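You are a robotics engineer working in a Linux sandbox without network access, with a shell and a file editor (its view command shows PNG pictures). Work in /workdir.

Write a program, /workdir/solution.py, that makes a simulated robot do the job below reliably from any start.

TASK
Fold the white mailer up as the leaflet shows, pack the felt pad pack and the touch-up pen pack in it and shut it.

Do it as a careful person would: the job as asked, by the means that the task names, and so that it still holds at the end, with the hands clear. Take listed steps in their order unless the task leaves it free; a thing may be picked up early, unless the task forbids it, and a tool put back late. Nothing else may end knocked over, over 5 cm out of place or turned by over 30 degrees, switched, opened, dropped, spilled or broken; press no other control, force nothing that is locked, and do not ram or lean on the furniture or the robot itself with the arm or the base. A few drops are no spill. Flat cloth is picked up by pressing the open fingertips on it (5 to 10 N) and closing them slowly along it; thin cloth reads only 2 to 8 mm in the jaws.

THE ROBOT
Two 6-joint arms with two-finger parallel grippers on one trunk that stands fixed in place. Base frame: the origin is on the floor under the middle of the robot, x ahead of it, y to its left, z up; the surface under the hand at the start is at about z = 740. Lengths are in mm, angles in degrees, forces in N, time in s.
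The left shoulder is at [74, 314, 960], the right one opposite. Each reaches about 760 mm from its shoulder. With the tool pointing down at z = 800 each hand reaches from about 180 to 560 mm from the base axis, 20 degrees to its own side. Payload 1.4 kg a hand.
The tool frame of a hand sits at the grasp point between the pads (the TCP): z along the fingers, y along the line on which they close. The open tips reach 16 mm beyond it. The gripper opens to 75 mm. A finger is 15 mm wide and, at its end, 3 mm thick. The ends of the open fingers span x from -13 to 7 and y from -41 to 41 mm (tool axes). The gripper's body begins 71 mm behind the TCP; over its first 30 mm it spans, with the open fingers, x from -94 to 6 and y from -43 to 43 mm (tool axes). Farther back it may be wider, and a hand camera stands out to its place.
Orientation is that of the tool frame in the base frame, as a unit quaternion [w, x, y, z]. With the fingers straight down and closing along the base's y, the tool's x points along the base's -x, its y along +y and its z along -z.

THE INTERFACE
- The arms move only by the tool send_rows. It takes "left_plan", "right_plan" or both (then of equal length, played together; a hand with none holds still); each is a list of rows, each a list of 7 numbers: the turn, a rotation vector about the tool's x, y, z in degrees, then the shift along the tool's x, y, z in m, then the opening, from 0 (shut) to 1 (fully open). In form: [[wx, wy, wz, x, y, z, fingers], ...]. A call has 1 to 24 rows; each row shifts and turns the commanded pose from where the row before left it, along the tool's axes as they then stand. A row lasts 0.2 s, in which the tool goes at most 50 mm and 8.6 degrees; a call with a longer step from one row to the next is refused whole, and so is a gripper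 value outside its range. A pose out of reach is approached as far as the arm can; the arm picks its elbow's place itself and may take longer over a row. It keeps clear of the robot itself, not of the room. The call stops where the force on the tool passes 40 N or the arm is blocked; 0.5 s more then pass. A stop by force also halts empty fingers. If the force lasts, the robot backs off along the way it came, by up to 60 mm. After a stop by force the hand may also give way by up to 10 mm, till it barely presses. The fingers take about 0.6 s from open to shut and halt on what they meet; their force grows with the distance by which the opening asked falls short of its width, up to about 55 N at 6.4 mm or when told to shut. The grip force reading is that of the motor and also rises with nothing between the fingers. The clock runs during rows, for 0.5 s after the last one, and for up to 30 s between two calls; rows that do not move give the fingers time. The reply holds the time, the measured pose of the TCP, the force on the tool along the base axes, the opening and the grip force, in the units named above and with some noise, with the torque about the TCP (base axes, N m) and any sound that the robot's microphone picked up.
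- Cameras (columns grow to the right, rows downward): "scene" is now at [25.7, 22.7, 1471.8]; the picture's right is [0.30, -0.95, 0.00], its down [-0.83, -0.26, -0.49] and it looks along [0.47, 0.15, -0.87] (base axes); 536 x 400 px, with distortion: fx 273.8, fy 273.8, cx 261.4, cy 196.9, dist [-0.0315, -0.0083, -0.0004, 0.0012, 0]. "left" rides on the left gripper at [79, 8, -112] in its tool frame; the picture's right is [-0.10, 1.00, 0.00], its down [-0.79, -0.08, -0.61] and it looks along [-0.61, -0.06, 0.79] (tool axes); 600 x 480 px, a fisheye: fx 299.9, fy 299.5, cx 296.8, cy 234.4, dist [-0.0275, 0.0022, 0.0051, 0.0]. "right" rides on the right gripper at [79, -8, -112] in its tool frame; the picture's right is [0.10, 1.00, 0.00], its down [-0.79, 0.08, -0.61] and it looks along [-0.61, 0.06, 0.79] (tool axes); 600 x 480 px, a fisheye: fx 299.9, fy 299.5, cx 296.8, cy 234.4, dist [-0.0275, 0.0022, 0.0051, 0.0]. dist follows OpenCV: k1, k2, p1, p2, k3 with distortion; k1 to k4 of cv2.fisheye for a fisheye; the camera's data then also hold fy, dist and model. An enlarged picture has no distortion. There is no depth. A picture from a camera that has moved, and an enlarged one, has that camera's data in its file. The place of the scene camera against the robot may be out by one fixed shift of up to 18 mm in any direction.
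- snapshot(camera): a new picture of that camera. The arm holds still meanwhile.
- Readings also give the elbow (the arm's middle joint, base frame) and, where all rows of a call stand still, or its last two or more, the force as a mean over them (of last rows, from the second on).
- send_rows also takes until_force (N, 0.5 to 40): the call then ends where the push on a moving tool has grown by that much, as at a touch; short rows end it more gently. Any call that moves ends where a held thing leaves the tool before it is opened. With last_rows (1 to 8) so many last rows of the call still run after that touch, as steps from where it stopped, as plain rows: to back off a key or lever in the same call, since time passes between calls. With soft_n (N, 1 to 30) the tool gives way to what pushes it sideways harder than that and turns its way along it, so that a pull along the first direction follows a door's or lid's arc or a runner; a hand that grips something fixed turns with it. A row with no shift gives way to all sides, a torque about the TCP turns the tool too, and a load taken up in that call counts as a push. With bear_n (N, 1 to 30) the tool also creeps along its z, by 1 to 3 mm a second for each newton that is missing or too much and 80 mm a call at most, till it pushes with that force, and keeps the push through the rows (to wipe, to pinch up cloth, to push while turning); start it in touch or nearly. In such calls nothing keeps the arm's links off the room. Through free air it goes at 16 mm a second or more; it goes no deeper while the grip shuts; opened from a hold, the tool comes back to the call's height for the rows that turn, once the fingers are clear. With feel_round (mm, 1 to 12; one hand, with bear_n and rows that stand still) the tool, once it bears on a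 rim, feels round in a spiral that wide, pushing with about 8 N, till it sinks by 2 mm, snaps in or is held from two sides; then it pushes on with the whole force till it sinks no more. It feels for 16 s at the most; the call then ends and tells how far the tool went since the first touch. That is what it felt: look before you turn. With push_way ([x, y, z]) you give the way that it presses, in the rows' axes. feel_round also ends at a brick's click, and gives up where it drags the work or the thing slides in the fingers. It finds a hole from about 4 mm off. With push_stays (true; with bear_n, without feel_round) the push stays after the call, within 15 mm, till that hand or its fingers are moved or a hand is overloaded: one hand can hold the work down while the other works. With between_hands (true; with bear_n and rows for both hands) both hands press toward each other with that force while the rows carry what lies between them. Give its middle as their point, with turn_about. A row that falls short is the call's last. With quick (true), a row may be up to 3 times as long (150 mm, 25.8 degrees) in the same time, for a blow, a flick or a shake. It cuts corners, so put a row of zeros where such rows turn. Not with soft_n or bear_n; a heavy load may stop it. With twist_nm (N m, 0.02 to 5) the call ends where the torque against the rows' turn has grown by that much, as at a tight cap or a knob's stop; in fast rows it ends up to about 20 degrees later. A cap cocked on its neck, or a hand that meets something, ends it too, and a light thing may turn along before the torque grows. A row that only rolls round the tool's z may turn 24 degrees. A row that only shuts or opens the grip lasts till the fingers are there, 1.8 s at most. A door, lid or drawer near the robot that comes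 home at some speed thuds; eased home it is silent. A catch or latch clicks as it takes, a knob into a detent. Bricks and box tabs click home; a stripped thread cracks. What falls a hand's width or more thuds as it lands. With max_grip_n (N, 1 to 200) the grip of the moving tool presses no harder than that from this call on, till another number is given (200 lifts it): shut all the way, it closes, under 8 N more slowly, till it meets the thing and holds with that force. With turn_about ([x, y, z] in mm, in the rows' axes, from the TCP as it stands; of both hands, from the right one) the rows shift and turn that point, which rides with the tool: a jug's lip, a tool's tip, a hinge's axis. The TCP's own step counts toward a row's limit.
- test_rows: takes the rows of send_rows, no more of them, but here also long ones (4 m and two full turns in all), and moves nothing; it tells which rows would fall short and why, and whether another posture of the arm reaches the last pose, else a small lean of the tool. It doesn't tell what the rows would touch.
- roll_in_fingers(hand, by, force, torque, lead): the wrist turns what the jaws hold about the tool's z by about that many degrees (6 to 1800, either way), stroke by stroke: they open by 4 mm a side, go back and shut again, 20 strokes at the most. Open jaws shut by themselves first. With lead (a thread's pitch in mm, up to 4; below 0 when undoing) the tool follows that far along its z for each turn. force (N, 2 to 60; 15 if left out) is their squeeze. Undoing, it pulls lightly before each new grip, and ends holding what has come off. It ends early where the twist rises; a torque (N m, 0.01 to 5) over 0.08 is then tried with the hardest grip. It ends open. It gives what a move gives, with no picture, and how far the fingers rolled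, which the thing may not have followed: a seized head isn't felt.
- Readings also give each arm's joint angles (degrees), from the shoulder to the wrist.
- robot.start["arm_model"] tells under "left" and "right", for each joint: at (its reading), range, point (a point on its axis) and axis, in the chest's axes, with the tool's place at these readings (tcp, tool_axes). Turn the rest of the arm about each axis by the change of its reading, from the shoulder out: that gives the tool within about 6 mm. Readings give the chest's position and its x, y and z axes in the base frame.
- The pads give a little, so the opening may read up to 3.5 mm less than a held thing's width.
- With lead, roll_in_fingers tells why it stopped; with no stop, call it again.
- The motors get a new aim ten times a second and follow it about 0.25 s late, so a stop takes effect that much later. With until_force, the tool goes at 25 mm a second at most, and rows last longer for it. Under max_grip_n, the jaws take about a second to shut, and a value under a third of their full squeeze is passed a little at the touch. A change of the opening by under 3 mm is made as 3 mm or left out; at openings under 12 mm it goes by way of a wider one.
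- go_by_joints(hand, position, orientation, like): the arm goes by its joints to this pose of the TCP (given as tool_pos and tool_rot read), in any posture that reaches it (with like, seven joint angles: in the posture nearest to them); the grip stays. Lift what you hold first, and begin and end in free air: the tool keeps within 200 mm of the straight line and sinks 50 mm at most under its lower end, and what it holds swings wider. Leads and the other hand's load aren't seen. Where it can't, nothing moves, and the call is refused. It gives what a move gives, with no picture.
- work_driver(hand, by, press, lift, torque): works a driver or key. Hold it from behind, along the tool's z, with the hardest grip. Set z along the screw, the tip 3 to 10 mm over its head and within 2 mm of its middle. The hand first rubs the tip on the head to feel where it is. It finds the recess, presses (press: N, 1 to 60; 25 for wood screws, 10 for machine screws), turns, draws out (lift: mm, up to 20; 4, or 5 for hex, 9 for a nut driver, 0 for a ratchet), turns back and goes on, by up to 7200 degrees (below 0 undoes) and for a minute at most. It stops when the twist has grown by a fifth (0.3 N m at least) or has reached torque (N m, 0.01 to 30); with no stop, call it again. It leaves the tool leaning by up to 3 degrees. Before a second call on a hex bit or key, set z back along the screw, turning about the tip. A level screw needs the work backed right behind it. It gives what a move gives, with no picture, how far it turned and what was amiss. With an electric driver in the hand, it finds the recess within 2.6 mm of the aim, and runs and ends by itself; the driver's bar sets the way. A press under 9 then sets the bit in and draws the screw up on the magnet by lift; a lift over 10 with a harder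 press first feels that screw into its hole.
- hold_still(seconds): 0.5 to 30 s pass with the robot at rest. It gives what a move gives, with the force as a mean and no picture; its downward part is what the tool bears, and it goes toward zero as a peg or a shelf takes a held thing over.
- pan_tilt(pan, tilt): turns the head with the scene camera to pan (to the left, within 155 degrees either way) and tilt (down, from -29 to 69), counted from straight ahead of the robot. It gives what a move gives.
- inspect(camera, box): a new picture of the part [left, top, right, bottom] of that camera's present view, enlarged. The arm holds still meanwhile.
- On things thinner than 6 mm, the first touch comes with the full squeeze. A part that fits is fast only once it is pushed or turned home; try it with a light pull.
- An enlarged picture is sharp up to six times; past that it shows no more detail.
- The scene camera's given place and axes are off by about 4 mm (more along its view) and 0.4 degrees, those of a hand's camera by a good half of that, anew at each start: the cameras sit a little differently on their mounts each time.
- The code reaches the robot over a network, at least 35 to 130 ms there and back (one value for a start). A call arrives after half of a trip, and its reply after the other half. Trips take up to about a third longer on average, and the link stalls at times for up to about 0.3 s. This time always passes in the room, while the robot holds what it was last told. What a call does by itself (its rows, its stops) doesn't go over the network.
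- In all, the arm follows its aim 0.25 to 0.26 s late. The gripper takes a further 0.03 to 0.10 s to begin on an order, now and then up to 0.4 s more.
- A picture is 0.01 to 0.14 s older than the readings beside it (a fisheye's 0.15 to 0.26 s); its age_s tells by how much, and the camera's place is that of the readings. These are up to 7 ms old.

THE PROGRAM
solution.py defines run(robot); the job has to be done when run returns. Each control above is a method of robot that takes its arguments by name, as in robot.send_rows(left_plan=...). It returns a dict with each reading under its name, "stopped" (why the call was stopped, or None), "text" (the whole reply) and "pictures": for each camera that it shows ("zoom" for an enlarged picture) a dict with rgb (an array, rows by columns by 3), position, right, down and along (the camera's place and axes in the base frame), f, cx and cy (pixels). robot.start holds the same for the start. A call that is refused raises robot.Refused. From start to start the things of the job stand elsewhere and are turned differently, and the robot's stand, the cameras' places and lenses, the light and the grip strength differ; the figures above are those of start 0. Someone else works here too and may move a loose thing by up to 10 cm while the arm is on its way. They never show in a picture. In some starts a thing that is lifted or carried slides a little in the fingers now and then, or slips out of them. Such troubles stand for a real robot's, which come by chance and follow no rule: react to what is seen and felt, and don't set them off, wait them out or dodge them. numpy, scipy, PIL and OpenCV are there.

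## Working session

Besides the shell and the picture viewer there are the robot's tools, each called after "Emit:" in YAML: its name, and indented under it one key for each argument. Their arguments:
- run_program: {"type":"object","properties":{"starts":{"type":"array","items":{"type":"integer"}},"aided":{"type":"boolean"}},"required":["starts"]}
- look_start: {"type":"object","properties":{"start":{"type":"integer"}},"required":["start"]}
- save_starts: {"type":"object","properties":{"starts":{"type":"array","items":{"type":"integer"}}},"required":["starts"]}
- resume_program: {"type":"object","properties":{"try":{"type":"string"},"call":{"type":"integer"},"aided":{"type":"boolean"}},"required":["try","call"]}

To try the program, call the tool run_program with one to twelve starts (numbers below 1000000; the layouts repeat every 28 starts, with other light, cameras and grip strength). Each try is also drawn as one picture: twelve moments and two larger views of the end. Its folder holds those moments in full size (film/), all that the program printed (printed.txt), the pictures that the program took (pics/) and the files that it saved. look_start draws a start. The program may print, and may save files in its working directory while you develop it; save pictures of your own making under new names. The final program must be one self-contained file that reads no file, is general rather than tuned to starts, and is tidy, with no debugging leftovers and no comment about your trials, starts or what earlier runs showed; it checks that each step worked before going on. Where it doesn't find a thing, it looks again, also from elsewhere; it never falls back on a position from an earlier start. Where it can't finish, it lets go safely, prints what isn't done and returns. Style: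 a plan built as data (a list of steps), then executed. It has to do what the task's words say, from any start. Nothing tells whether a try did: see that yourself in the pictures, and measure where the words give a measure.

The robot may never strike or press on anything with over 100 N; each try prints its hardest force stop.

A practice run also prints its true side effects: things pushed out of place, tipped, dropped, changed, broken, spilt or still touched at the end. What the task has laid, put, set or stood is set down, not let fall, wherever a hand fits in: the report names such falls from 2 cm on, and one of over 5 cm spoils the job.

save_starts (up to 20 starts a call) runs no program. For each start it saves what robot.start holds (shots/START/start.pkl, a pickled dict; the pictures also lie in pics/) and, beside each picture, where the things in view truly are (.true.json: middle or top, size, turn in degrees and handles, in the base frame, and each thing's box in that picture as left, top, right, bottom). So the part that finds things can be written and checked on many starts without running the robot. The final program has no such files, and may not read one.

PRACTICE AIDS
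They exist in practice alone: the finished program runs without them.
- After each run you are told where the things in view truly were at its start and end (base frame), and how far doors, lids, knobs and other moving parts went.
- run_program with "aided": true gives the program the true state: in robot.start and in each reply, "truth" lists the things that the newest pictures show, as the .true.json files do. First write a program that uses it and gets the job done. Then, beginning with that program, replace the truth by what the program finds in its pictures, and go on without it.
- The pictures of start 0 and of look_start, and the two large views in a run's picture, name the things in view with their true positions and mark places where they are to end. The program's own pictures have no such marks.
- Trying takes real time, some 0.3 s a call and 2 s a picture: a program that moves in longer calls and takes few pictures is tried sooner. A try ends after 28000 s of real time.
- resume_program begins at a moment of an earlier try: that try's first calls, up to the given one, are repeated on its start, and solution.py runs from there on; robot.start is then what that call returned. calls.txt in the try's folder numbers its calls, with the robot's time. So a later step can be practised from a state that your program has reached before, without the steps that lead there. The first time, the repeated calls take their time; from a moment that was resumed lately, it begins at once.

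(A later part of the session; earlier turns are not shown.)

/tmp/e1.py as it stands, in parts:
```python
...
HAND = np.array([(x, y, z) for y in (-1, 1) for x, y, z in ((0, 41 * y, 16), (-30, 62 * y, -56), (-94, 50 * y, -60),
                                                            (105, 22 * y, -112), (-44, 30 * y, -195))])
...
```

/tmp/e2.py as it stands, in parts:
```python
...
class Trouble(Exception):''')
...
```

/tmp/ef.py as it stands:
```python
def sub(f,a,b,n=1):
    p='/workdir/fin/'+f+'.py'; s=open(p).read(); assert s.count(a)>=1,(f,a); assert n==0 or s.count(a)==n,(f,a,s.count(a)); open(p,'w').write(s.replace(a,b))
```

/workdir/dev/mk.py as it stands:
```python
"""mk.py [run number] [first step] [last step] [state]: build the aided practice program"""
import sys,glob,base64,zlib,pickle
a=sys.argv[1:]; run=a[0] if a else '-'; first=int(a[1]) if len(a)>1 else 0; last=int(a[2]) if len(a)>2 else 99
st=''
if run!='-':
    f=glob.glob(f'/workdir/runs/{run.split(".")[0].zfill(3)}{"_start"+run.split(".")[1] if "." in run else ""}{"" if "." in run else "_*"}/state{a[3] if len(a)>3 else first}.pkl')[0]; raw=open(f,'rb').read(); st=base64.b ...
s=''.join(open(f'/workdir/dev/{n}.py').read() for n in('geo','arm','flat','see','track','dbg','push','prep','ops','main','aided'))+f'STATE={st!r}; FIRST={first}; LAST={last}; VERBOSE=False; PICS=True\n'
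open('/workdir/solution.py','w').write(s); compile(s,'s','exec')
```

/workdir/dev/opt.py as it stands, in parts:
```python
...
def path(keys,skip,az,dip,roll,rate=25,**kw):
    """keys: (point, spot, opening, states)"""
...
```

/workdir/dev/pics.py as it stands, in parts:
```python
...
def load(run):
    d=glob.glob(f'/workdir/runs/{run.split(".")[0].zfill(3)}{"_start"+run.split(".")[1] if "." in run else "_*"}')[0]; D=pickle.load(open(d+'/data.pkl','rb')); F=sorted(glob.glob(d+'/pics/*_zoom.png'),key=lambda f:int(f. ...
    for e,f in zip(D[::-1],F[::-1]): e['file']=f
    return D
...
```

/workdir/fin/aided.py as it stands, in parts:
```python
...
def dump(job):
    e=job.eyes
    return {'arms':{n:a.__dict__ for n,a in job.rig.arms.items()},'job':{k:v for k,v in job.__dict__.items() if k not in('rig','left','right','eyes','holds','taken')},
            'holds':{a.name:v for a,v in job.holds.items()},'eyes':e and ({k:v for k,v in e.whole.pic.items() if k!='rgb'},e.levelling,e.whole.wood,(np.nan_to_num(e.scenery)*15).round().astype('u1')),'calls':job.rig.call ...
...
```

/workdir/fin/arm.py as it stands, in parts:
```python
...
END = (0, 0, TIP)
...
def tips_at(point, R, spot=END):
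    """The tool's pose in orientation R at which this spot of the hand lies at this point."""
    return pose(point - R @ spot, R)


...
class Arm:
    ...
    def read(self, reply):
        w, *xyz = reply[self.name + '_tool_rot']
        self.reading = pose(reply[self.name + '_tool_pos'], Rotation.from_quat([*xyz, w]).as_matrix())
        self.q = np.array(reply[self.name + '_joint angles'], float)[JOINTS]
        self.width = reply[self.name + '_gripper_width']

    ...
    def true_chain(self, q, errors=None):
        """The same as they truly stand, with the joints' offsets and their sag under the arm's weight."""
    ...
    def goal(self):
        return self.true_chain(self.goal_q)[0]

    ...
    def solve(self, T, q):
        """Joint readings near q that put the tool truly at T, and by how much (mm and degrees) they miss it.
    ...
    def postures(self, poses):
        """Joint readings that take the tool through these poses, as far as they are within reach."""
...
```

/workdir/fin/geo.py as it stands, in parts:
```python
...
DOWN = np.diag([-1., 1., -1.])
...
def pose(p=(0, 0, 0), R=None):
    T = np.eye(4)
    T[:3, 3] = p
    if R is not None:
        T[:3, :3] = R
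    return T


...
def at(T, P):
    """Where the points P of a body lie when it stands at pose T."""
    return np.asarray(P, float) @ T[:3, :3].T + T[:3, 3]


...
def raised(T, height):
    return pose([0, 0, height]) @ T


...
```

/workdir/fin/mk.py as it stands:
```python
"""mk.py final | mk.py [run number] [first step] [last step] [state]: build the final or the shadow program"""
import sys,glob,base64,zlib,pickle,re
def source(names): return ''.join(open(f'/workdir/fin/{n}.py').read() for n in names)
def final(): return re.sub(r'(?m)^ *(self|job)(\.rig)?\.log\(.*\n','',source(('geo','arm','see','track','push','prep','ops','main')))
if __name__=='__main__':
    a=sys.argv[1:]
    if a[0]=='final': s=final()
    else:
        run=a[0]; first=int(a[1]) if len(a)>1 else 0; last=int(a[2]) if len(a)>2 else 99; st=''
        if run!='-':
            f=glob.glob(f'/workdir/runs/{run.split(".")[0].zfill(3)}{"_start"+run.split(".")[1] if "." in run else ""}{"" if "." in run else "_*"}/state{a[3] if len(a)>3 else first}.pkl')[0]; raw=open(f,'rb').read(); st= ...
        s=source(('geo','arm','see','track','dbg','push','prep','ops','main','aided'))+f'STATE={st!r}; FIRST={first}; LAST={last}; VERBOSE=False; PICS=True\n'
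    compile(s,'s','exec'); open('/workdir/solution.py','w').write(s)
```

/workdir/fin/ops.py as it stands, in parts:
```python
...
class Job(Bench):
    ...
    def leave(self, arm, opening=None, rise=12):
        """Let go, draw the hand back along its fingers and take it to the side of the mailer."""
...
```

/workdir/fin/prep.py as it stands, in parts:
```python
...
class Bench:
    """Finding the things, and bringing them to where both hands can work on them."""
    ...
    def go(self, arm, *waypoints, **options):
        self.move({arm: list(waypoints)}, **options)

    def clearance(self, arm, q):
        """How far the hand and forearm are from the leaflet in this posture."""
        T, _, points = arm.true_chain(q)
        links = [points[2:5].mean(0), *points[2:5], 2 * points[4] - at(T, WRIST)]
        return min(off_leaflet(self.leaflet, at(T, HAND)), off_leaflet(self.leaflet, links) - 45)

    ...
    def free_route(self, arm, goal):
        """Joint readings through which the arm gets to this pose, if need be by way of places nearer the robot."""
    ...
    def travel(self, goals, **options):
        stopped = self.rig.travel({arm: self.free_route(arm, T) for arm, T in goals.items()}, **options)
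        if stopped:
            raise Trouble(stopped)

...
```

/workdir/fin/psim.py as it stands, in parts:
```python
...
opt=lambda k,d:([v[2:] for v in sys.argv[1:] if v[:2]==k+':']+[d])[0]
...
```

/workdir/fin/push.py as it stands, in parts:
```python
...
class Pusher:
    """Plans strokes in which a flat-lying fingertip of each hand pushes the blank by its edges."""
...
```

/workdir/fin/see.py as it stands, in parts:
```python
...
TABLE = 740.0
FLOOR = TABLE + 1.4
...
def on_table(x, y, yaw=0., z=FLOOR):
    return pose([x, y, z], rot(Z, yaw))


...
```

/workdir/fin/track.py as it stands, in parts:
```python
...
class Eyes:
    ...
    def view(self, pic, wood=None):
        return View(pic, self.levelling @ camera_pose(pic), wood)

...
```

View /tmp/m.png

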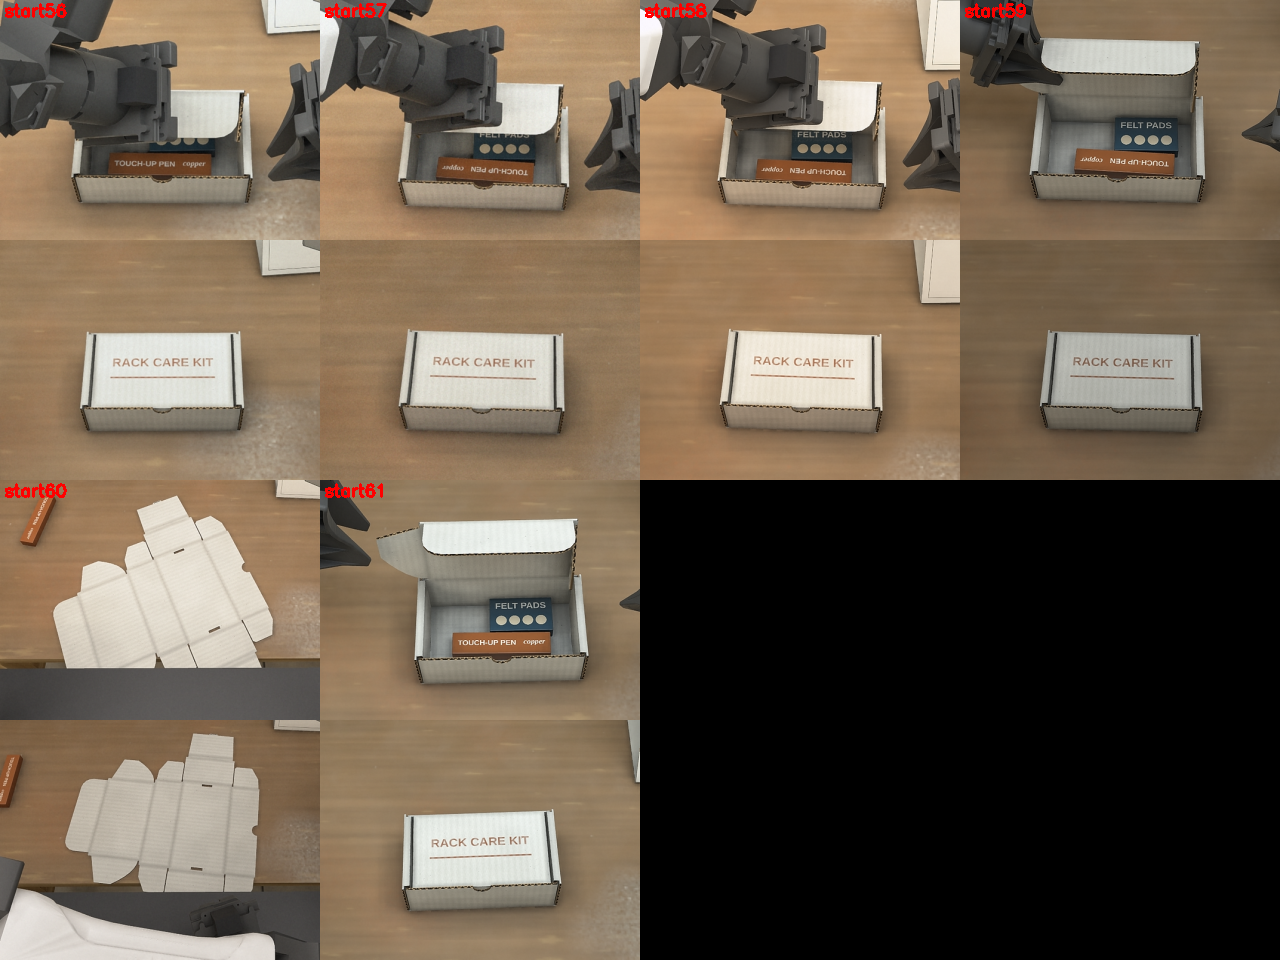

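View /workdir/runs/121_start60/film.png

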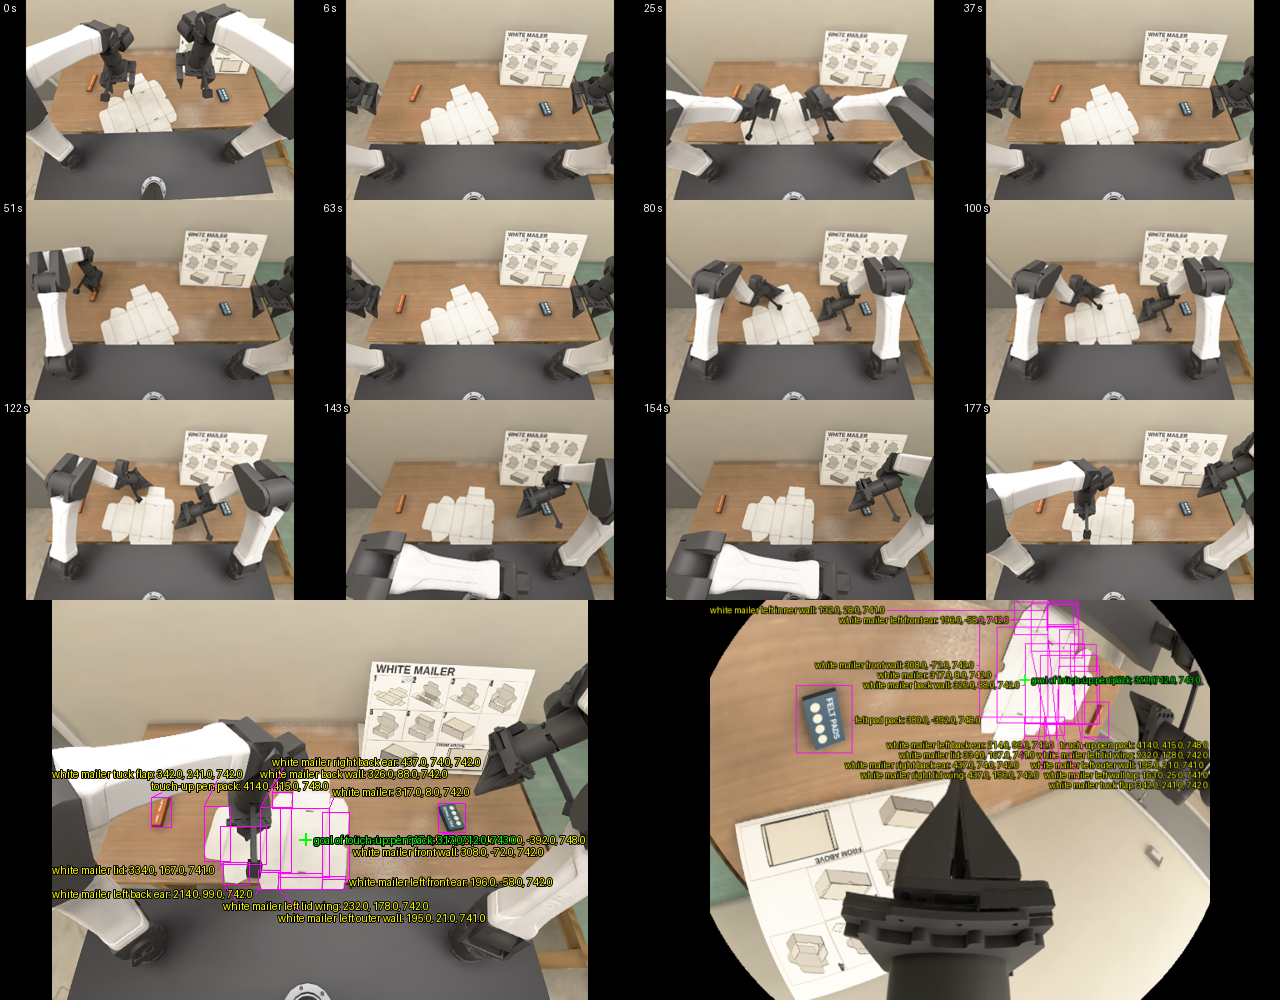

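```bash
cd /workdir
cat fin/push.py; sed -n '40,154p' runs/121_start60/calls.txt | awk '{printf "%s:%s ", $1,substr($4,1,4)}'; ls runs/121_start60; cat fin/psim.py
```

```text
# ---------------------------------------------------------------- pushing the flat blank about
# The middle of the blank's weight, and how far that spreads. Places in the table's plane are complex numbers.
HUB, GYRATION = 38., 130.
OUTLINE = EDGE_POINT[::6] @ [1, 1j, 0] - HUB
# Places on the cut edges with room for a fingertip, and the way in which it pushes there.
RIMS, PUSHES = np.array([(x - HUB + side * y * 1j, u + side * v * 1j) for side in (1, -1) for x, y, u, v in (
    (47.5, 185, -1, 0), (-47.5, 185, 1, 0), (30, 213, 0, -1), (-25, 213, 0, -1), (-77, 136.6, 0, -1),
    (77, 136.6, 0, -1), (-109.4, 72, 1, 0), (-109.4, 30, 1, 0), (169, 130.3, 0, -1), (193, 106, -.94, -.33),
    (144, 124, .55, -.83), (228, 77, 0, -1), (259.8, 35, -1, 0))]).T
GRID = np.stack(np.broadcast_arrays(*np.ogrid[0:900:5, -600:600:5], TABLE), -1)


def off_leaflet(leaflet, points):
    """The least distance of these points from the leaflet, which leans back from its near left corner."""
    x, y, z = np.moveaxis(np.asarray(points), -1, 0)
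    if leaflet is None:
        return np.full(x.shape[:-1], np.inf)
    ahead, beside = leaflet[0] + .5 * (z - TABLE) - x, y - leaflet[1]
    return np.where((ahead > 0) & (beside > 0), np.hypot(ahead, beside), np.maximum(ahead, beside)).min(-1)


def off_packs(packs, points):
    """The least distance of these points from the packs, as seen from above."""
    return np.min([(np.abs(at(inv(T), points)[..., :2]) - PACKS[name][:2] / 2).max(-1).min(-1)
                   for name, T in packs.items()], axis=0)


def cells(places):
    """The indices of these places in GRID."""
    return np.clip(places.real / 5 + .5, 0, 179).astype(int), np.clip(places.imag / 5 + 120.5, 0, 239).astype(int)


def in_plane(blank):
    """Where the blank's hub is, and its turn."""
    return at(blank, HUB * X) @ [1, 1j, 0], blank[:3, 0] @ [1, 1j, 0]


def two_finger_moves():
    """For two places on the edge, the slides and turns that pushes there bring about without any friction."""
    twists = unit(np.c_[PUSHES.real, PUSHES.imag, (RIMS.conj() * PUSHES).imag / GYRATION])
    for i, j in itertools.permutations(range(len(RIMS)), 2):
        line = (RIMS[j] - RIMS[i]) / abs(RIMS[j] - RIMS[i])
        jammed = min((line / PUSHES[i]).real, -(line / PUSHES[j]).real) > .65 or twists[i] @ twists[j] < -.8
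        for share in () if jammed else (.08, .25, .42, .58, .75, .92):
            yield (i, j), unit(share * twists[i] + (1 - share) * twists[j])


class Pusher:
    """Plans strokes in which a flat-lying fingertip of each hand pushes the blank by its edges."""
    STEP, STEPS = 8., 18
    # In the tool frame: where the flat-lying hand comes too low to pass over a pack.
    BELLY = np.array([(0, 0, 16), (-15, 0, -25), (0, 0, -65), (-60, 0, -65), *[(x, 0, -105) for x in (0, -45, -90)]])

    def __init__(self, arms, edge, leaflet, packs):
        self.arms, self.edge, self.leaflet, self.packs = arms, edge, leaflet, packs
        self.pairs, twists = map(np.array, zip(*two_finger_moves()))
        self.turns = np.exp(1j * np.outer(twists[:, 2] * self.STEP / GYRATION, np.arange(self.STEPS + 1)))
        slides = (twists @ [self.STEP, self.STEP * 1j, 0])[:, None] * (self.turns[:, 1:] + self.turns[:, :-1]) / 2
        self.hubs = np.c_[np.zeros(len(slides)), slides.cumsum(1)]
        self.used = np.zeros((len(RIMS),) * 2)
        self.tools = {arm: np.array([tool(-azimuth * arm.side, 33, -90 * arm.side) for azimuth in (40, 60, 80, 100)])
                      for arm in arms}
        self.charts = {arm: np.array([self.chart(arm, R) for R in self.tools[arm]]) for arm in arms}
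        points = GRID[..., None, :]
        self.free = np.min([off_leaflet(leaflet, points), off_packs(packs, points), GRID[..., 0] - 65], axis=0)

    def chart(self, arm, R):
        """Where on the table the fingertip can lie in this orientation."""
        hand, belly = (GRID[..., None, :] + (part - END) @ R.T for part in (np.r_[HAND, WRIST_MOTOR], self.BELLY))
        x, y, _ = np.moveaxis(GRID + R @ [-44, 0, -182] - arm.points[0], -1, 0)
        reach, swing = np.hypot(x, y), arm.side * wrap(np.degrees(np.arctan2(R[1, 2], R[0, 2]) - np.arctan2(y, x)))
        return ((reach > 250) & (reach < np.interp(swing, [-120, -60, -20], [455, 530, 555])) & (swing > -120)
                & (swing < 25) & (GRID[..., 0] > self.edge + 8) & (hand[..., 0].min(-1) > 168)
                & (off_leaflet(self.leaflet, hand) > 20) & (off_packs(self.packs, belly) > 24))

    def room(self, hubs, turns):
        """How far the blank in these poses is from the leaflet, the packs, the robot and the table's edge."""
        outlines = np.asarray(hubs)[..., None] + np.multiply.outer(turns, OUTLINE)
        return np.minimum(self.free[cells(outlines)].min(-1), np.real(hubs) - self.edge - 60)

    def follow(self, arm, hubs, turns, rims):
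        """For each route of the blank: the hand's best orientation, its fingertip's places, and which it can take.
        The first place is where the fingertip is set down."""
        ways, tools = turns * PUSHES[rims, None], self.tools[arm]
        slant = ways / np.exp(1j * np.arctan2(tools[:, 1, 2], tools[:, 0, 2]))[:, None, None]
        tips = hubs + turns * RIMS[rims, None] - ways * (6 * np.abs(slant.imag) + .5 * slant.real)
        tips = np.concatenate([(tips - 12 * ways)[..., :1], tips], -1)
        free = self.charts[arm][(np.arange(len(tools))[:, None, None], *cells(tips))]
        free[..., 1:] &= slant.real > -.2
        best = free.cumprod(-1).sum(-1).argmax(0), np.arange(len(rims))
        return tools[best[0]], tips[best], free[best]

    def strokes(self, hub, yaw, enough):
        """The moves that can be made from this pose: their pairs of places, the blank's poses along them,
        how many steps each can have, and each hand's orientation and places."""
        left, right = (self.follow(arm, hub, np.array([[yaw]]), np.arange(len(RIMS)))[2].all(1) for arm in self.arms)
        usable = left[self.pairs[:, 0]] & right[self.pairs[:, 1]]
        pairs, hubs, turns = self.pairs[usable], hub + yaw * self.hubs[usable], yaw * self.turns[usable]
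        hands = left, right = [self.follow(arm, hubs, turns, rims) for arm, rims in zip(self.arms, pairs.T)]
        free = left[2] & right[2] & (left[1].imag > right[1].imag + 50)
        free[:, 1:] &= self.room(hubs, turns) > enough
        return pairs, hubs, turns, free.cumprod(1).sum(1) - 2, hands

    def plan(self, blank, goal, margin):
        """Each hand's poses for the first of the fewest strokes that lead the blank to the goal.
        A blank that lies far off is hard to reach, so that counts as a longer way. Places at which the fingers
        have pushed before count as dearer, so a stroke that fails is not repeated."""
        start, (goal_hub, goal_turn) = in_plane(blank), in_plane(goal)
        enough = min(margin, self.room(*start) - 3, self.room(goal_hub, goal_turn) - 3)
        queue, seen, best, count = [(0, 0, 0, start, None)], set(), (np.inf, None), itertools.count(1)
        for _ in range(400):
            if not queue or best[0] <= 6:
                break
            _, _, cost, here, first = heapq.heappop(queue)
            pairs, hubs, turns, steps, hands = self.strokes(*here, enough)
            moves, lengths = np.nonzero(np.arange(self.STEPS) < steps[:, None])
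            hubs, turns = hubs[moves, lengths + 1] - goal_hub, turns[moves, lengths + 1]
            offs = np.c_[hubs.real, hubs.imag, np.angle(turns / goal_turn) * GYRATION]
            rests = np.linalg.norm(offs * [1, 1, 1.3], axis=1) + 2 * np.maximum(offs[:, 0] - 30, 0)
            costs = cost + 1 + lengths / 30 + (0 if first else .6 * self.used[tuple(pairs[moves].T)])
            order = np.argsort(costs + rests / 40)
            bins = (offs / 14).round() @ [1, 1e3, 1e6]
            for k in order[np.sort(np.unique(bins[order], return_index=True)[1])]:
                stroke = first or (pairs[moves[k]], hands, moves[k], lengths[k] + 3)
                if rests[k] < best[0] > 6:
                    best = rests[k], stroke
                if bins[k] not in seen:
                    seen.add(bins[k])
                    there = hubs[k] + goal_hub, turns[k]
                    heapq.heappush(queue, (costs[k] + rests[k] / 40, next(count), costs[k], there, stroke))
        if best[1] is None:
            raise Trouble('the mailer lies out of reach')
        pair, hands, move, length = best[1]
        self.used[tuple(pair)] += 1
        return {arm: [tips_at([tip.real, tip.imag, FLOOR + 1], tools[move]) for tip in tips[move, :length]]
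                for arm, (tools, tips, _) in zip(self.arms, hands)}
40:send 41:send 42:send 43:send 44:send 45:send 46:snap 47:snap 48:insp 49:send 50:send 51:snap 52:snap 53:send 54:send 55:send 56:send 57:send 58:send 59:send 60:send 61:send 62:send 63:send 64:send 65:send 66:send 67:send 68:send 69:snap 70:insp 71:send 72:send 73:snap 74:snap 75:send 76:send 77:send 78:send 79:send 80:send 81:send 82:send 83:send 84:send 85:send 86:send 87:send 88:snap 89:insp 90:send 91:send 92:snap 93:snap 94:send 95:send 96:send 97:send 98:send 99:send 100:send 101:send 102:send 103:snap 104:insp 105:send 106:send 107:send 108:send 109:send 110:send 111:send 112:snap 113:insp 114:send 115:go_b 116:send 117:send 118:send 119:send 120:send 121:send 122:send 123:snap 124:insp 125:send 126:go_b 127:send 128:send 129:send 130:send 131:send 132:snap 133:insp 134:send 135:go_b 136:send 137:send 138:send 139:snap 140:insp 141:send 142:go_b 143:send 144:send 145:send 146:snap 147:insp 148:send 149:go_b 150:send 151:send 152:send 153:send 154:go_b calls.txt
film
film.png
pics
printed.txt
solution.py
"""psim.py first last [x:code]: the pusher against a quasi-static model of the blank"""
import sys,pickle,time,numpy as np,cv2
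opt=lambda k,d:([v[2:] for v in sys.argv[1:] if v[:2]==k+':']+[d])[0]
import mk; src=mk.final()
for r in [v[2:] for v in sys.argv if v[:2]=='r:']:
    a,b=r.split('=>'); assert a in src,a; src=src.replace(a,b)
exec(src)
np.set_printoptions(precision=0,suppress=True,linewidth=170)
LAY=[(430,108,20,310,643,-119),(536,90,-128,298,628,-191),(459,115,-117,244,589,-134),(493,-23,0,260,547,-257),(325,6,114,198,532,-170),(442,63,112,302,586,-191),(451,-29,6,302,640,-148),
(500,93,-148,310,658,-113),(369,-83,20,260,542,-209),(407,14,124,260,598,-134),(417,124,-113,198,544,-107),(437,23,26,242,595,-116),(402,39,-20,246,487,-182),(462,65,11,268,601,-77),(562,162,-143,358,655,-47)]
m=np.zeros((700,700),'u1')
for p in PANELS.values(): cv2.fillPoly(m,[((p[3]+300)[:,::-1]*16).round().astype('i4')],1,shift=4)
m=cv2.morphologyEx(m,cv2.MORPH_CLOSE,np.ones((5,5)))
SD=cv2.GaussianBlur(cv2.distanceTransform(1-m,2,5)-cv2.distanceTransform(m,2,5),(0,0),1); GX,GY=np.gradient(SD)
MU=float(opt('m',.25)); V=opt('v',0)
def simulate(B,paths,rng):
    P={a:np.array([at(T,END) for T in p])+[*rng.normal(0,1.5,2),0] for a,p in paths.items()}
    for a in P: P[a][1:]-=unit(P[a][-1]-P[a][-2]+1e-9)*1.5
    off=[a for a in P if SD[tuple(np.clip(at(inv(B),P[a][0])[:2]+300,0,699).astype(int))]<2]
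    for k in range(1,len(next(iter(P.values())))):
        for t in np.arange(6):
            C=[]
            for a in P:
                if a in off: continue
                p=at(inv(B),P[a][k-1]+(P[a][k]-P[a][k-1])*t/6); v=B[:3,:3].T@(P[a][k]-P[a][k-1])/6; i=tuple(np.clip(p[:2]+300,0,699).round().astype(int))
                n=-unit(np.array([GX[i],GY[i],1e-9])); d=SD[i]-4
                if d<-9: return B
                if d<3:
                    c=p+n*SD[i]-HUB*X; tt=np.cross(Z,n); J=[np.array([f[0],f[1],np.cross(c,f)[2]/GYRATION]) for f in(n,tt)]; C.append((J,v@n-d*(1 if d>0 else .5),v@tt,[0,0]))
            w=np.zeros(3)
            for _ in range(25 if C else 0):
                for J,vn,vt,l in C:
                    new=np.clip(l[0]+(vn-J[0]@w)/(J[0]@J[0]),0,30); w+=J[0]*(new-l[0]); l[0]=new
                    new=np.clip(l[1]+(vt-J[1]@w)/(J[1]@J[1]),-MU*l[0],MU*l[0]); w+=J[1]*(new-l[1]); l[1]=new
            B=B@pose(HUB*X)@on_table(*w[:2],np.degrees(w[2]/GYRATION),0)@pose(-HUB*X)
    return B
class Robot: start=pickle.load(open('/workdir/shots/6/start.pkl','rb'))
a=[int(v) for v in sys.argv[1:] if ':' not in v]; out=[]
for case in range(a[0],a[1]):
    rng=np.random.default_rng(case); x,y,yaw,edge,lx,ly=LAY[int(opt('l',case%15))]
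    job=Bench(Robot); job.edge,job.leaflet=edge,np.array([lx,ly],float); job.true=on_table(x,y,yaw)
    while case>=15:
        job.true=on_table(edge+rng.uniform(110,245),rng.uniform(-85,125),rng.uniform(-180,180))
        if opt('n',0): job.true=on_table(x+rng.uniform(-40,15),y+rng.uniform(-40,40),yaw+rng.uniform(-10,10))
        if off_leaflet(job.leaflet,at(job.true,EDGE_POINT))>25 and at(job.true,EDGE_POINT)[:,0].min()>edge-75: break
    job.choose_place(); job.place=eval(opt('p','job.place')); px,py=job.place[:2,3]; E=at(job.true,EDGE_POINT)[:,1]
    job.packs={'felt pad pack':on_table(max(px-20,edge+80),-max(405-py,min(-E.min()+110,510)),0,748),'pen pack':on_table(max(px-20,edge+80),max(py+405,min(E.max()+110,510)),0,748)}
    exec(opt('x','pass'))
    n=[0]; worst=[99]
    def find(): job.box=slid(job.true,[*rng.normal(0,.5,2),0])
    def shove(paths):
        n[0]+=1; job.true=simulate(job.true,paths,rng); worst[0]=min(worst[0],off_leaflet(job.leaflet,at(job.true,EDGE_POINT)))
        if V: print('  ',*[at(inv(job.box)@p[1],END)[:2] for p in paths.values()],len(paths[job.left])-2,'->',job.true[:2,3],round(heading(job.true)))
    job.find_blank,job.shove=find,shove; job.travel=job.move=lambda *a,**k:0; job.sight=lambda a:True; t=time.time(); ok=''
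    if V: print(job.true[:2,3],round(heading(job.true)),'place',job.place[:2,3],'edge',edge,'leaflet',job.leaflet)
    for job.tries in range(int(opt('t',1))):
        try: job.slide_blank(); break
        except Trouble as e: ok+='F'+str(e)[11:14]
    out.append(n[0]); print(f'{case}:{n[0]}{ok}'+(f'(leaf {worst[0]:.0f})' if worst[0]<10 else ''),end=' ',flush=True)
print('| mean %.1f'%np.mean(out))
```

```bash
cd /workdir/fin; python - <<'E'
s=open('psim.py').read()
s=s.replace("    job.find_blank,job.shove=find,shove; job.travel=job.move=lambda *a,**k:0;","""    def travel(goals):
        if not opt('f',0): return
        for arm,T in goals.items():
            try: r=job.free_route(arm,T); LEN.append(len(r))
            except Trouble as e:
                LEN.append(0); BAD.append((arm.name,arm.goal_q,T,job.leaflet))
                if V: print('   ',e)
                r=[*arm.postures([T])] or [arm.goal_q]
            arm.goal_q=r[-1]
    for arm in(job.left,job.right): arm.goal_q=next(arm.postures([pose([250,arm.side*420,950],DOWN)]))
    job.find_blank,job.shove=find,shove; job.travel=travel; job.move=lambda *a,**k:0;""")
s=s.replace("        if V: print('  ',*[at(","        for arm,p in paths.items():\n            for T in (*p[::3],raised(p[-1],60)) if opt('f',0) else (): arm.goal_q=arm.solve(T,arm.goal_q)[0]\n        if V: print('  ',*[at(")
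s=s.replace("; out=[]","; out=[]; LEN=[]; BAD=[]")
s+="if opt('f',0): print('routes',np.bincount(LEN)); pickle.dump(BAD,open('/tmp/bad.pkl','wb'))\n"
open('psim.py','w').write(s)
E
time OMP_NUM_THREADS=1 python psim.py 0 45 f:1
```

```text
0:2 1:4 2:5 3:5 4:5 5:3 6:2 7:5 8:3 9:3 10:9 11:1 12:4 13:3 14:15 15:7 16:5 17:5 18:4 19:4 20:9 21:5 22:6 23:6 24:1 25:5 26:2 27:5 28:6 29:6 30:3 31:3 32:6 33:3 34:4 35:5 36:5 37:1 38:4 39:3 40:6 41:3 42:8 43:4 44:24Fdoe | mean 5.0
routes [  1 322 124   7]
real	2m52.112s
user	2m49.272s
sys	0m2.503s
```

```bash
cd /workdir/fin; cat > t.py <<'E'
import mk,pickle,numpy as np
exec(mk.final()); np.set_printoptions(precision=0,suppress=True,linewidth=190)
class Robot: start=pickle.load(open('/workdir/shots/6/start.pkl','rb'))
job=Bench(Robot)
for name,q,goal,job.leaflet in pickle.load(open('/tmp/bad.pkl','rb')):
    arm=job.rig.arms[name]; arm.goal_q=q
    print(name,q,at(arm.goal,END),at(goal,END),[*arm.postures([goal])],job.leaflet)
    drawn = [pose([min(T[0, 3], 390), T[1, 3], max(T[2, 3], 860)], T[:3, :3]) for T in (arm.goal, goal)]
    first, second, end = ([*arm.postures([T])] for T in (*drawn, goal)); print(first,second,end)
    for route in (end, second + end, first + end, first + second + end):
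        steps = [q for a, b in zip([arm.goal_q, *route], route) for q in np.linspace(a, b, 12)]
        print(np.array([job.clearance(arm,q) for q in steps])); print(np.array([at(arm.true_chain(q)[0], HAND)[:, 2].min() - TABLE for q in steps]))
E
OMP_NUM_THREADS=1 python t.py; grep -B12 -A6 "trouble" ../runs/118_start74/log.txt | cut -c1-150
```

```text
left [ 25.  41. 118. -39.  78.  82.] [503.   2. 802.] [274. 240. 792.] [array([-16.,  40., 117.,  56.,  41., -42.])] [ 532. -170.]
[array([ 33.,  20., 141., -41.,  84.,  86.])] [array([-16.,  30., 115.,  67.,  41., -42.])] [array([-16.,  40., 117.,  56.,  41., -42.])]
[169. 194. 223. 254. 286. 319. 352. 384. 415. 439. 462. 486.]
[ 28.   2. -18. -31. -39. -42. -40. -34. -26. -14.   1.  18.]
[169. 194. 224. 256. 289. 324. 358. 392. 425. 449. 474. 500. 500. 499. 497. 496. 494. 493. 492. 490. 489. 488. 487. 486.]
[ 28.   7.  -8. -16. -18. -15.  -8.   3.  17.  34.  54.  77.  77.  72.  66.  61.  55.  50.  45.  39.  34.  29.  23.  18.]
[169. 172. 176. 181. 187. 194. 201. 209. 218. 226. 235. 245. 245. 248. 262. 285. 312. 341. 370. 398. 418. 439. 462. 486.]
[ 28.  34.  39.  44.  49.  54.  58.  63.  67.  70.  74.  77.  77.  45.  21.   3.  -8. -15. -17. -16. -12.  -4.   6.  18.]
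[169. 172. 176. 181. 187. 194. 201. 209. 218. 226. 235. 245. 245. 249. 265. 289. 317. 347. 379. 406. 427. 450. 474. 500. 500. 499. 497. 496. 494. 493. 492. 490. 489. 488. 487. 486.]
[28. 34. 39. 44. 49. 54. 58. 63. 67. 70. 74. 77. 77. 49. 29. 16.  9.  7. 10. 17. 28. 41. 58. 77. 77. 72. 66. 61. 55. 50. 45. 39. 34. 29. 23. 18.]
  sight left True [ 0.2 -0.  -0.2] [ 0.1 -0.  -0. ]
  sight right True [-0.2  0.  -0.3] [-0.1 -0.2  0. ]
  278 stroke 5 of 5: @401,64,742 y6 | l[ 29 201   0]w0 r[174 -88   2]w0
  blank [415.9  68.1] 6.3
  sight left True [0.7 1.  0.4] [-0.2 -0.2 -0. ]
  sight right True [-0.4  0.7  0.6] [ 0.   0.2 -0.1]
  293 stroke 6 of 6: @412,78,742 y-6 | l[192  99   1]w0 r[ -12 -201   -1]w0
  blank [426.4  81.8] -5.4
  sight left True [-1.5  0.7 -1.2] [ 0.1 -0.3 -0.3]
  sight right True [-0.2 -1.2  0.5] [ 0.   0.2 -0.2]
  303 stroke 2 of 2: @416,79,742 y-3 | l[ 150 -121   -1]w0 r[  44 -217    0]w0
  blank [430.5  83.4] -3.1
  306 trouble the left arm finds no free way:  | l[ 141 -131   57]w0 r[  30 -222   61]w0
== slide the mailer between the hands try 1 (4) call 312
  blank [430.4  83.4] -3.0
  sight left True [-0.6 -2.2  0.3] [-0.1 -0.2 -0. ]
  sight right True [0.1 0.4 0.1] [ 0.1 -0.   0.2]
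  322 stroke 3 of 3: @419,67,742 y0 | l[ 18 202   0]w0 r[ 160 -130    2]w0
  blank [433.4  71.4] 0.5
```

```bash
cd /workdir/fin; python - <<'E'
import sys; sys.path.insert(0,'/tmp')
from ef import sub
sub('prep','''        drawn = [pose([min(T[0, 3], 390), T[1, 3], max(T[2, 3], 860)], T[:3, :3]) for T in (arm.goal, goal)]
        first, second, end = ([*arm.postures([T])] for T in (*drawn, goal))
        if not end:
            raise Trouble(f'the {arm.name} arm does not reach {goal[:3, 3].round()}')

        def room(route):
            steps = [q for a, b in zip([arm.goal_q, *route], route) for q in np.linspace(a, b, 12)]
            return [min(self.clearance(arm, q), at(arm.true_chain(q)[0], HAND)[:, 2].min() - TABLE) for q in steps]
        for route in (end, second + end, first + end, first + second + end):
            rooms = room(route)
''','''        def drawn(T, height):
            return [*arm.postures([pose([min(T[0, 3], 390), T[1, 3], max(T[2, 3], height)], T[:3, :3])])]

        def routes():
            yield end
            for height in (860, 920):
                first, second = drawn(arm.goal, height), drawn(goal, height)
                yield from (second + end, first + end, first + second + end)
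            yield first + [*arm.postures([at_rest(arm)])] + second + end

        def room(route):
            steps = [q for a, b in zip([arm.goal_q, *route], route) for q in np.linspace(a, b, 12)]
            return [min(self.clearance(arm, q), at(arm.true_chain(q)[0], HAND)[:, 2].min() - TABLE) for q in steps]
        end = [*arm.postures([goal])]
        if not end:
            raise Trouble(f'the {arm.name} arm does not reach {goal[:3, 3].round()}')
        for route in routes():
            rooms = room(route)
''')
sub('prep','''self.travel({arm: pose([250, arm.side * aside, 950], DOWN) for arm in arms or (self.left, self.right)})''','''self.travel({arm: at_rest(arm, aside) for arm in arms or (self.left, self.right)})''')
sub('prep','''def lowest(R, opening):''','''def at_rest(arm, aside=420):
    """A hand's pose high up and out of the head camera's view."""
    return pose([250, arm.side * aside, 950], DOWN)


def lowest(R, opening):''')
sub('ops','''        elif self.box is not None and np.linalg.norm(at(arm.now, END) - self.box[:3, 3]) < 270:
            self.leave(arm, max(30, arm.width + 12) if arm.grip < arm.width - 1.5 else None)
''','''        elif self.calibrations > 1 and np.linalg.norm(at(arm.now, END) - self.box[:3, 3]) < 270:
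            self.leave(arm, max(30, arm.width + 12) if arm.grip < arm.width - 1.5 else None)
        elif at(arm.now, END)[2] < TABLE + 40:
            self.go(arm, [0, 0, 0], raised(arm.goal, 60), speed=14)
''')
E
cat > t.py <<'E'
import mk,pickle,numpy as np
exec(mk.final()); np.set_printoptions(precision=0,suppress=True,linewidth=190)
class Robot: start=pickle.load(open('/workdir/shots/6/start.pkl','rb'))
job=Bench(Robot)
for name,q,goal,job.leaflet in pickle.load(open('/tmp/bad.pkl','rb')):
    arm=job.rig.arms[name]; arm.goal_q=q; print(job.free_route(arm,goal))
# random pairs of stroke poses
rng=np.random.default_rng(0); out=[]
for edge,leaf in((198,(532,-170)),(358,(655,-47)),(246,(487,-182))):
    job.leaflet=np.array(leaf,float); P=Pusher((job.left,job.right),edge,job.leaflet,{'pen pack':on_table(400,520,0,748)})
    for arm in(job.left,job.right):
        C=np.argwhere(P.charts[arm]); C=C[np.abs(C[:,2]*5-600-40)<330]
        for _ in range(60):
            A,B=[tips_at([i*5,j*5-600,FLOOR+51],P.tools[arm][k]) for k,i,j in C[rng.integers(len(C),size=2)]]
            q=[*arm.postures([A])]
            if not q: out.append(6); continue
            arm.goal_q=q[0]
            try: out.append(len(job.free_route(arm,B)))
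            except Trouble as e: out.append(0 if 'free' in str(e) else 5)
print(np.bincount(out))
E
OMP_NUM_THREADS=1 python t.py
```

```text
[array([ 33.,   7., 136., -25.,  84.,  86.]), array([-16.,  22., 111.,  80.,  41., -42.]), array([-16.,  40., 117.,  56.,  41., -42.])]
[  0 124 164  72]
```

```bash
cd /workdir; python fin/mk.py - 0 9
```

```text
(no output)
```

Emit:
run_program:
  starts: [60]
  aided: true

```text
start 60: the program ran to its end; ended at 401 s after 295 calls; force stops 0; side effects: ck box is still touched; picture: runs/122_start60/film.png
truly, at the start (base frame, mm): white mailer middle [335.0, 17.0, 741.0], turned 24.0 degrees; felt pad pack middle [380.0, -392.0, 748.0], turned 9.0 degrees; white mailer inside top [334.0, 21.0, 743.0], turned 24.0 degrees; touch-up pen pack middle [486.0, 346.0, 748.0], turned 169.0 degrees; white mailer back wall middle [303.0, 91.0, 741.0], turned to -0.0 degrees (shut 90.0, open 0.0); white mailer lid middle [271.0, 163.0, 741.0], turned to -0.0 degrees (shut 90.0, open 0.0); white mailer right back ear middle [406.0, 135.0, 741.0], turned to 0.0 degrees (shut 90.0, open 0.0); white mailer right lid wing middle [365.0, 205.0, 741.0], turned to 0.0 degrees (shut 90.0, open 0.0); white mailer tuck flap middle [241.0, 232.0, 741.0], turned to -0.0 degrees (shut 90.0, open 0.0); white mailer left back ear middle [200.0, 44.0, 741.0], turned to 0.0 degrees (shut 90.0, open 0.0); white mailer left lid wing middle [177.0, 122.0, 741.0], turned to 0.0 degrees (shut 90.0, open 0.0); white mailer right outer wall middle [447.0, 66.0, 741.0], turned to -0.0 degrees (shut 90.0, open 0.0); white mailer left front ear middle [264.0, -101.0, 741.0], turned to -0.0 degrees (shut 90.0, open 0.0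); white mailer left outer wall middle [223.0, -32.0, 741.0], turned to -0.0 degrees (shut 90.0, open 0.0); white mailer right wall top middle [477.0, 79.0, 741.0], turned to -0.0 degrees (shut 90.0, open 0.0); white mailer front wall middle [367.0, -56.0, 741.0], turned to 0.0 degrees (shut 90.0, open 0.0)
truly, at the end (base frame, mm): white mailer middle [443.0, 12.0, 741.0], turned -89.0 degrees; felt pad pack middle [380.0, -392.0, 748.0], turned 9.0 degrees; white mailer inside top [447.0, 12.0, 743.0], turned -89.0 degrees; touch-up pen pack middle [413.0, 414.0, 748.0], turned 180.0 degrees; white mailer left outer wall middle [441.0, 134.0, 742.0], turned to 0.3 degrees (shut 90.0, open 0.0); white mailer left back ear middle [514.0, 125.0, 758.0], turned to 0.1 degrees (shut 90.0, open 0.0); white mailer back wall middle [518.0, 13.0, 759.0], turned to 37.6 degrees (shut 90.0, open 0.0); white mailer left front ear middle [376.0, 123.0, 766.0], turned to 0.0 degrees (shut 90.0, open 0.0); white mailer left wall top middle [440.0, 166.0, 742.0], turned to -0.0 degrees (shut 90.0, open 0.0); white mailer front wall middle [378.0, 10.0, 766.0], turned to 60.5 degrees (shut 90.0, open 0.0); white mailer left inner wall middle [440.0, 198.0, 742.0], turned to -0.0 degrees (shut 90.0, open 0.0); white mailer left lid wing middle [578.0, 117.0, 808.0], turned to 0.2 degrees (shut 90.0, open 0.0); white mailer lid middle [580.0, 14.0, 808.0], turned to 0.4 degrees (shut 90.0, open 0.0); white mailer right inner wall middle [447.0, -175.0, 743.0], turned to 0.0 degrees (shut 90.0, open 0.0); white mailer right front ear middle [380.0, -102.0, 766.0], turned to 0.0 degrees (shut 90.0, open 0.0); white mailer right wall top middle [446.0, -143.0, 742.0], turned to -0.0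 degrees (shut 90.0, open 0.0)
truly, parts that move: white mailer back wall turns from 90 (shut) to 0 (open) degrees: -0 at the start, -0 to 81.9 on the way, 37.6 at the end; white mailer lid turns from 90 (shut) to 0 (open) degrees: -0 at the start, -0 to 1.3 on the way, 0.4 at the end; white mailer right back ear turns from 90 (shut) to 0 (open) degrees: 0 at the start, 0 to 0.1 on the way, 0.1 at the end; white mailer right lid wing turns from 90 (shut) to 0 (open) degrees: 0 at the start, 0 to 0.2 on the way, 0.2 at the end; white mailer tuck flap turns from 90 (shut) to 0 (open) degrees: -0 at the start, -0 to -0 on the way, 0 at the end; white mailer left back ear turns from 90 (shut) to 0 (open) degrees: 0 at the start, 0 to 0.1 on the way, 0.1 at the end; white mailer left lid wing turns from 90 (shut) to 0 (open) degrees: 0 at the start, 0 to 0.2 on the way, 0.2 at the end; white mailer right outer wall turns from 90 (shut) to 0 (open) degrees: -0 at the start, -0 to 0.8 on the way, 0.7 at the end
end call 295 looks off: 0 back=38 front=60
```

```bash
cd /workdir; grep -v "sight" runs/122_start60/log.txt | cut -c1-130 | head -70
```

```text
== find the mailer try 0 (0) call 0
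  blank [335.1  28.8] 113.9
  edge 210.0 leaflet [ 544. -146.] place [434.  20.]
== calibrate the arms try 0 (1) call 6
  blank [335.2  28.8] 113.9
== lay the felt pad pack aside try 0 (2) call 30
  felt pad pack [ 383.9 -379.7] 7
== lay the pen pack aside try 0 (3) call 31
  pen pack [485.7 357.6] 170
  pen pack [485.7 357.6] 170
  36 seen [ 2.3 -1.6  0. ]: @335,17,741 y114 t0 | l[ 241 -269   77]w75
  38 still [ 0.7 -0.7]:  | l[ 238 -271   34]w75
  40 gripped:  | l[ 238 -272    8]w27
  42 down:  | l[ 330 -233    8]w27
  pen pack [413. 425.] 0
== slide the mailer between the hands try 0 (4) call 46
  blank [335.2  28.8] 113.9
  67 stroke 14 of 14: @335,-8,742 y103 | l[-115 -131   -1]w0 r[-107  138    0]w0
  blank [335.5   4.3] 103.2
  85 stroke 10 of 10: @327,-16,742 y90 | l[ -60 -160    2]w0 r[-94 109   0]w0
  blank [327.3  -4.4] 89.8
  95 stroke 2 of 2: @323,-13,742 y92 | l[ 181 -129   -1]w0 r[-106  -31    0]w0
  blank [322.9  -1.1] 91.9
  109 stroke 6 of 6: @313,-8,742 y76 | l[   1 -179    2]w0 r[-90  74   0]w0
  blank [313.5   3.9] 76.0
  131 stroke 13 of 13: @351,-25,742 y44 | l[234 -94   0]w0 r[-112    6   -1]w0
  blank [351.1 -13.2] 44.5
  154 stroke 14 of 14: @386,-17,742 y33 | l[222 -18   1]w0 r[-80   0   0]w0
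  blank [385.6  -4.7] 33.4
  174 stroke 12 of 12: @434,13,742 y19 | l[276 -65   0]w0 r[-48  56   1]w0
  blank [432.8  24.6] 19.1
  193 stroke 7 of 7: @431,23,742 y10 | l[239  -3   1]w0 r[-114 -106    0]w0
  blank [430.   35.1] 9.9
  206 stroke 5 of 5: @436,19,742 y6 | l[189  87   1]w0 r[-107   36    0]w0
  blank [435.6  31.1] 5.7
  217 stroke 3 of 3: @439,14,742 y3 | l[177 110   1]w0 r[ -64 -188    0]w0
  blank [438.   25.6] 3.0
  227 stroke 2 of 2: @440,11,742 y1 | l[172 123   1]w0 r[-117   74   -1]w0
  blank [438.9  22.5] 1.1
== calibrate the arms there try 0 (5) call 232
  blank [438.9  22.5] 1.1
== lay the felt pad pack aside try 0 (6) call 256
  felt pad pack [ 383.9 -379.7] 7
== lay the pen pack aside try 0 (7) call 257
  pen pack [413. 425.] 0
== raise the front wall try 0 (8) call 258
  263 held:  | l[ 95 -11  -3]w0
  264 look [437.8  22.7] 1.0 q0.94 
  266 pushed tip [-36.9 -46.9   3.6] F[-12.  -1.  11.]:  | r[-74 -41   4]w75
  270 edge tip [-29.1 -45.1  14.9] F[-4.  0. -1.]: back=2 @440,11,743 t2 | r[-67 -40  13]w75
  272 V: back=22 front=6 @444,11,762 t23 | r[-52 -41  73]w75
  274 off: back=5 @440,11,746 t5 | r[-80 -37  28]w75
  275 in:  | r[-80 -48  18]w56
  278 pinch: back=52 front=7 @460,11,783 t53 | r[-27 -49 115]w2
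  280 V: back=82 front=6 @484,12,793 t82 | r[ 41 -49 139]w2
  287 up: back=38 front=104 @443,12,741 t0 | r[-37 -47  36]w2
  289 held:  | l[13 51 -1]w0
  290 look [442.4  23.3] 1.2 q0.96 front=105 back=40
  295 look [442.3  23.2] 1.3 q0.95 front=60 back=40 rfe=-3 rbe=2
```

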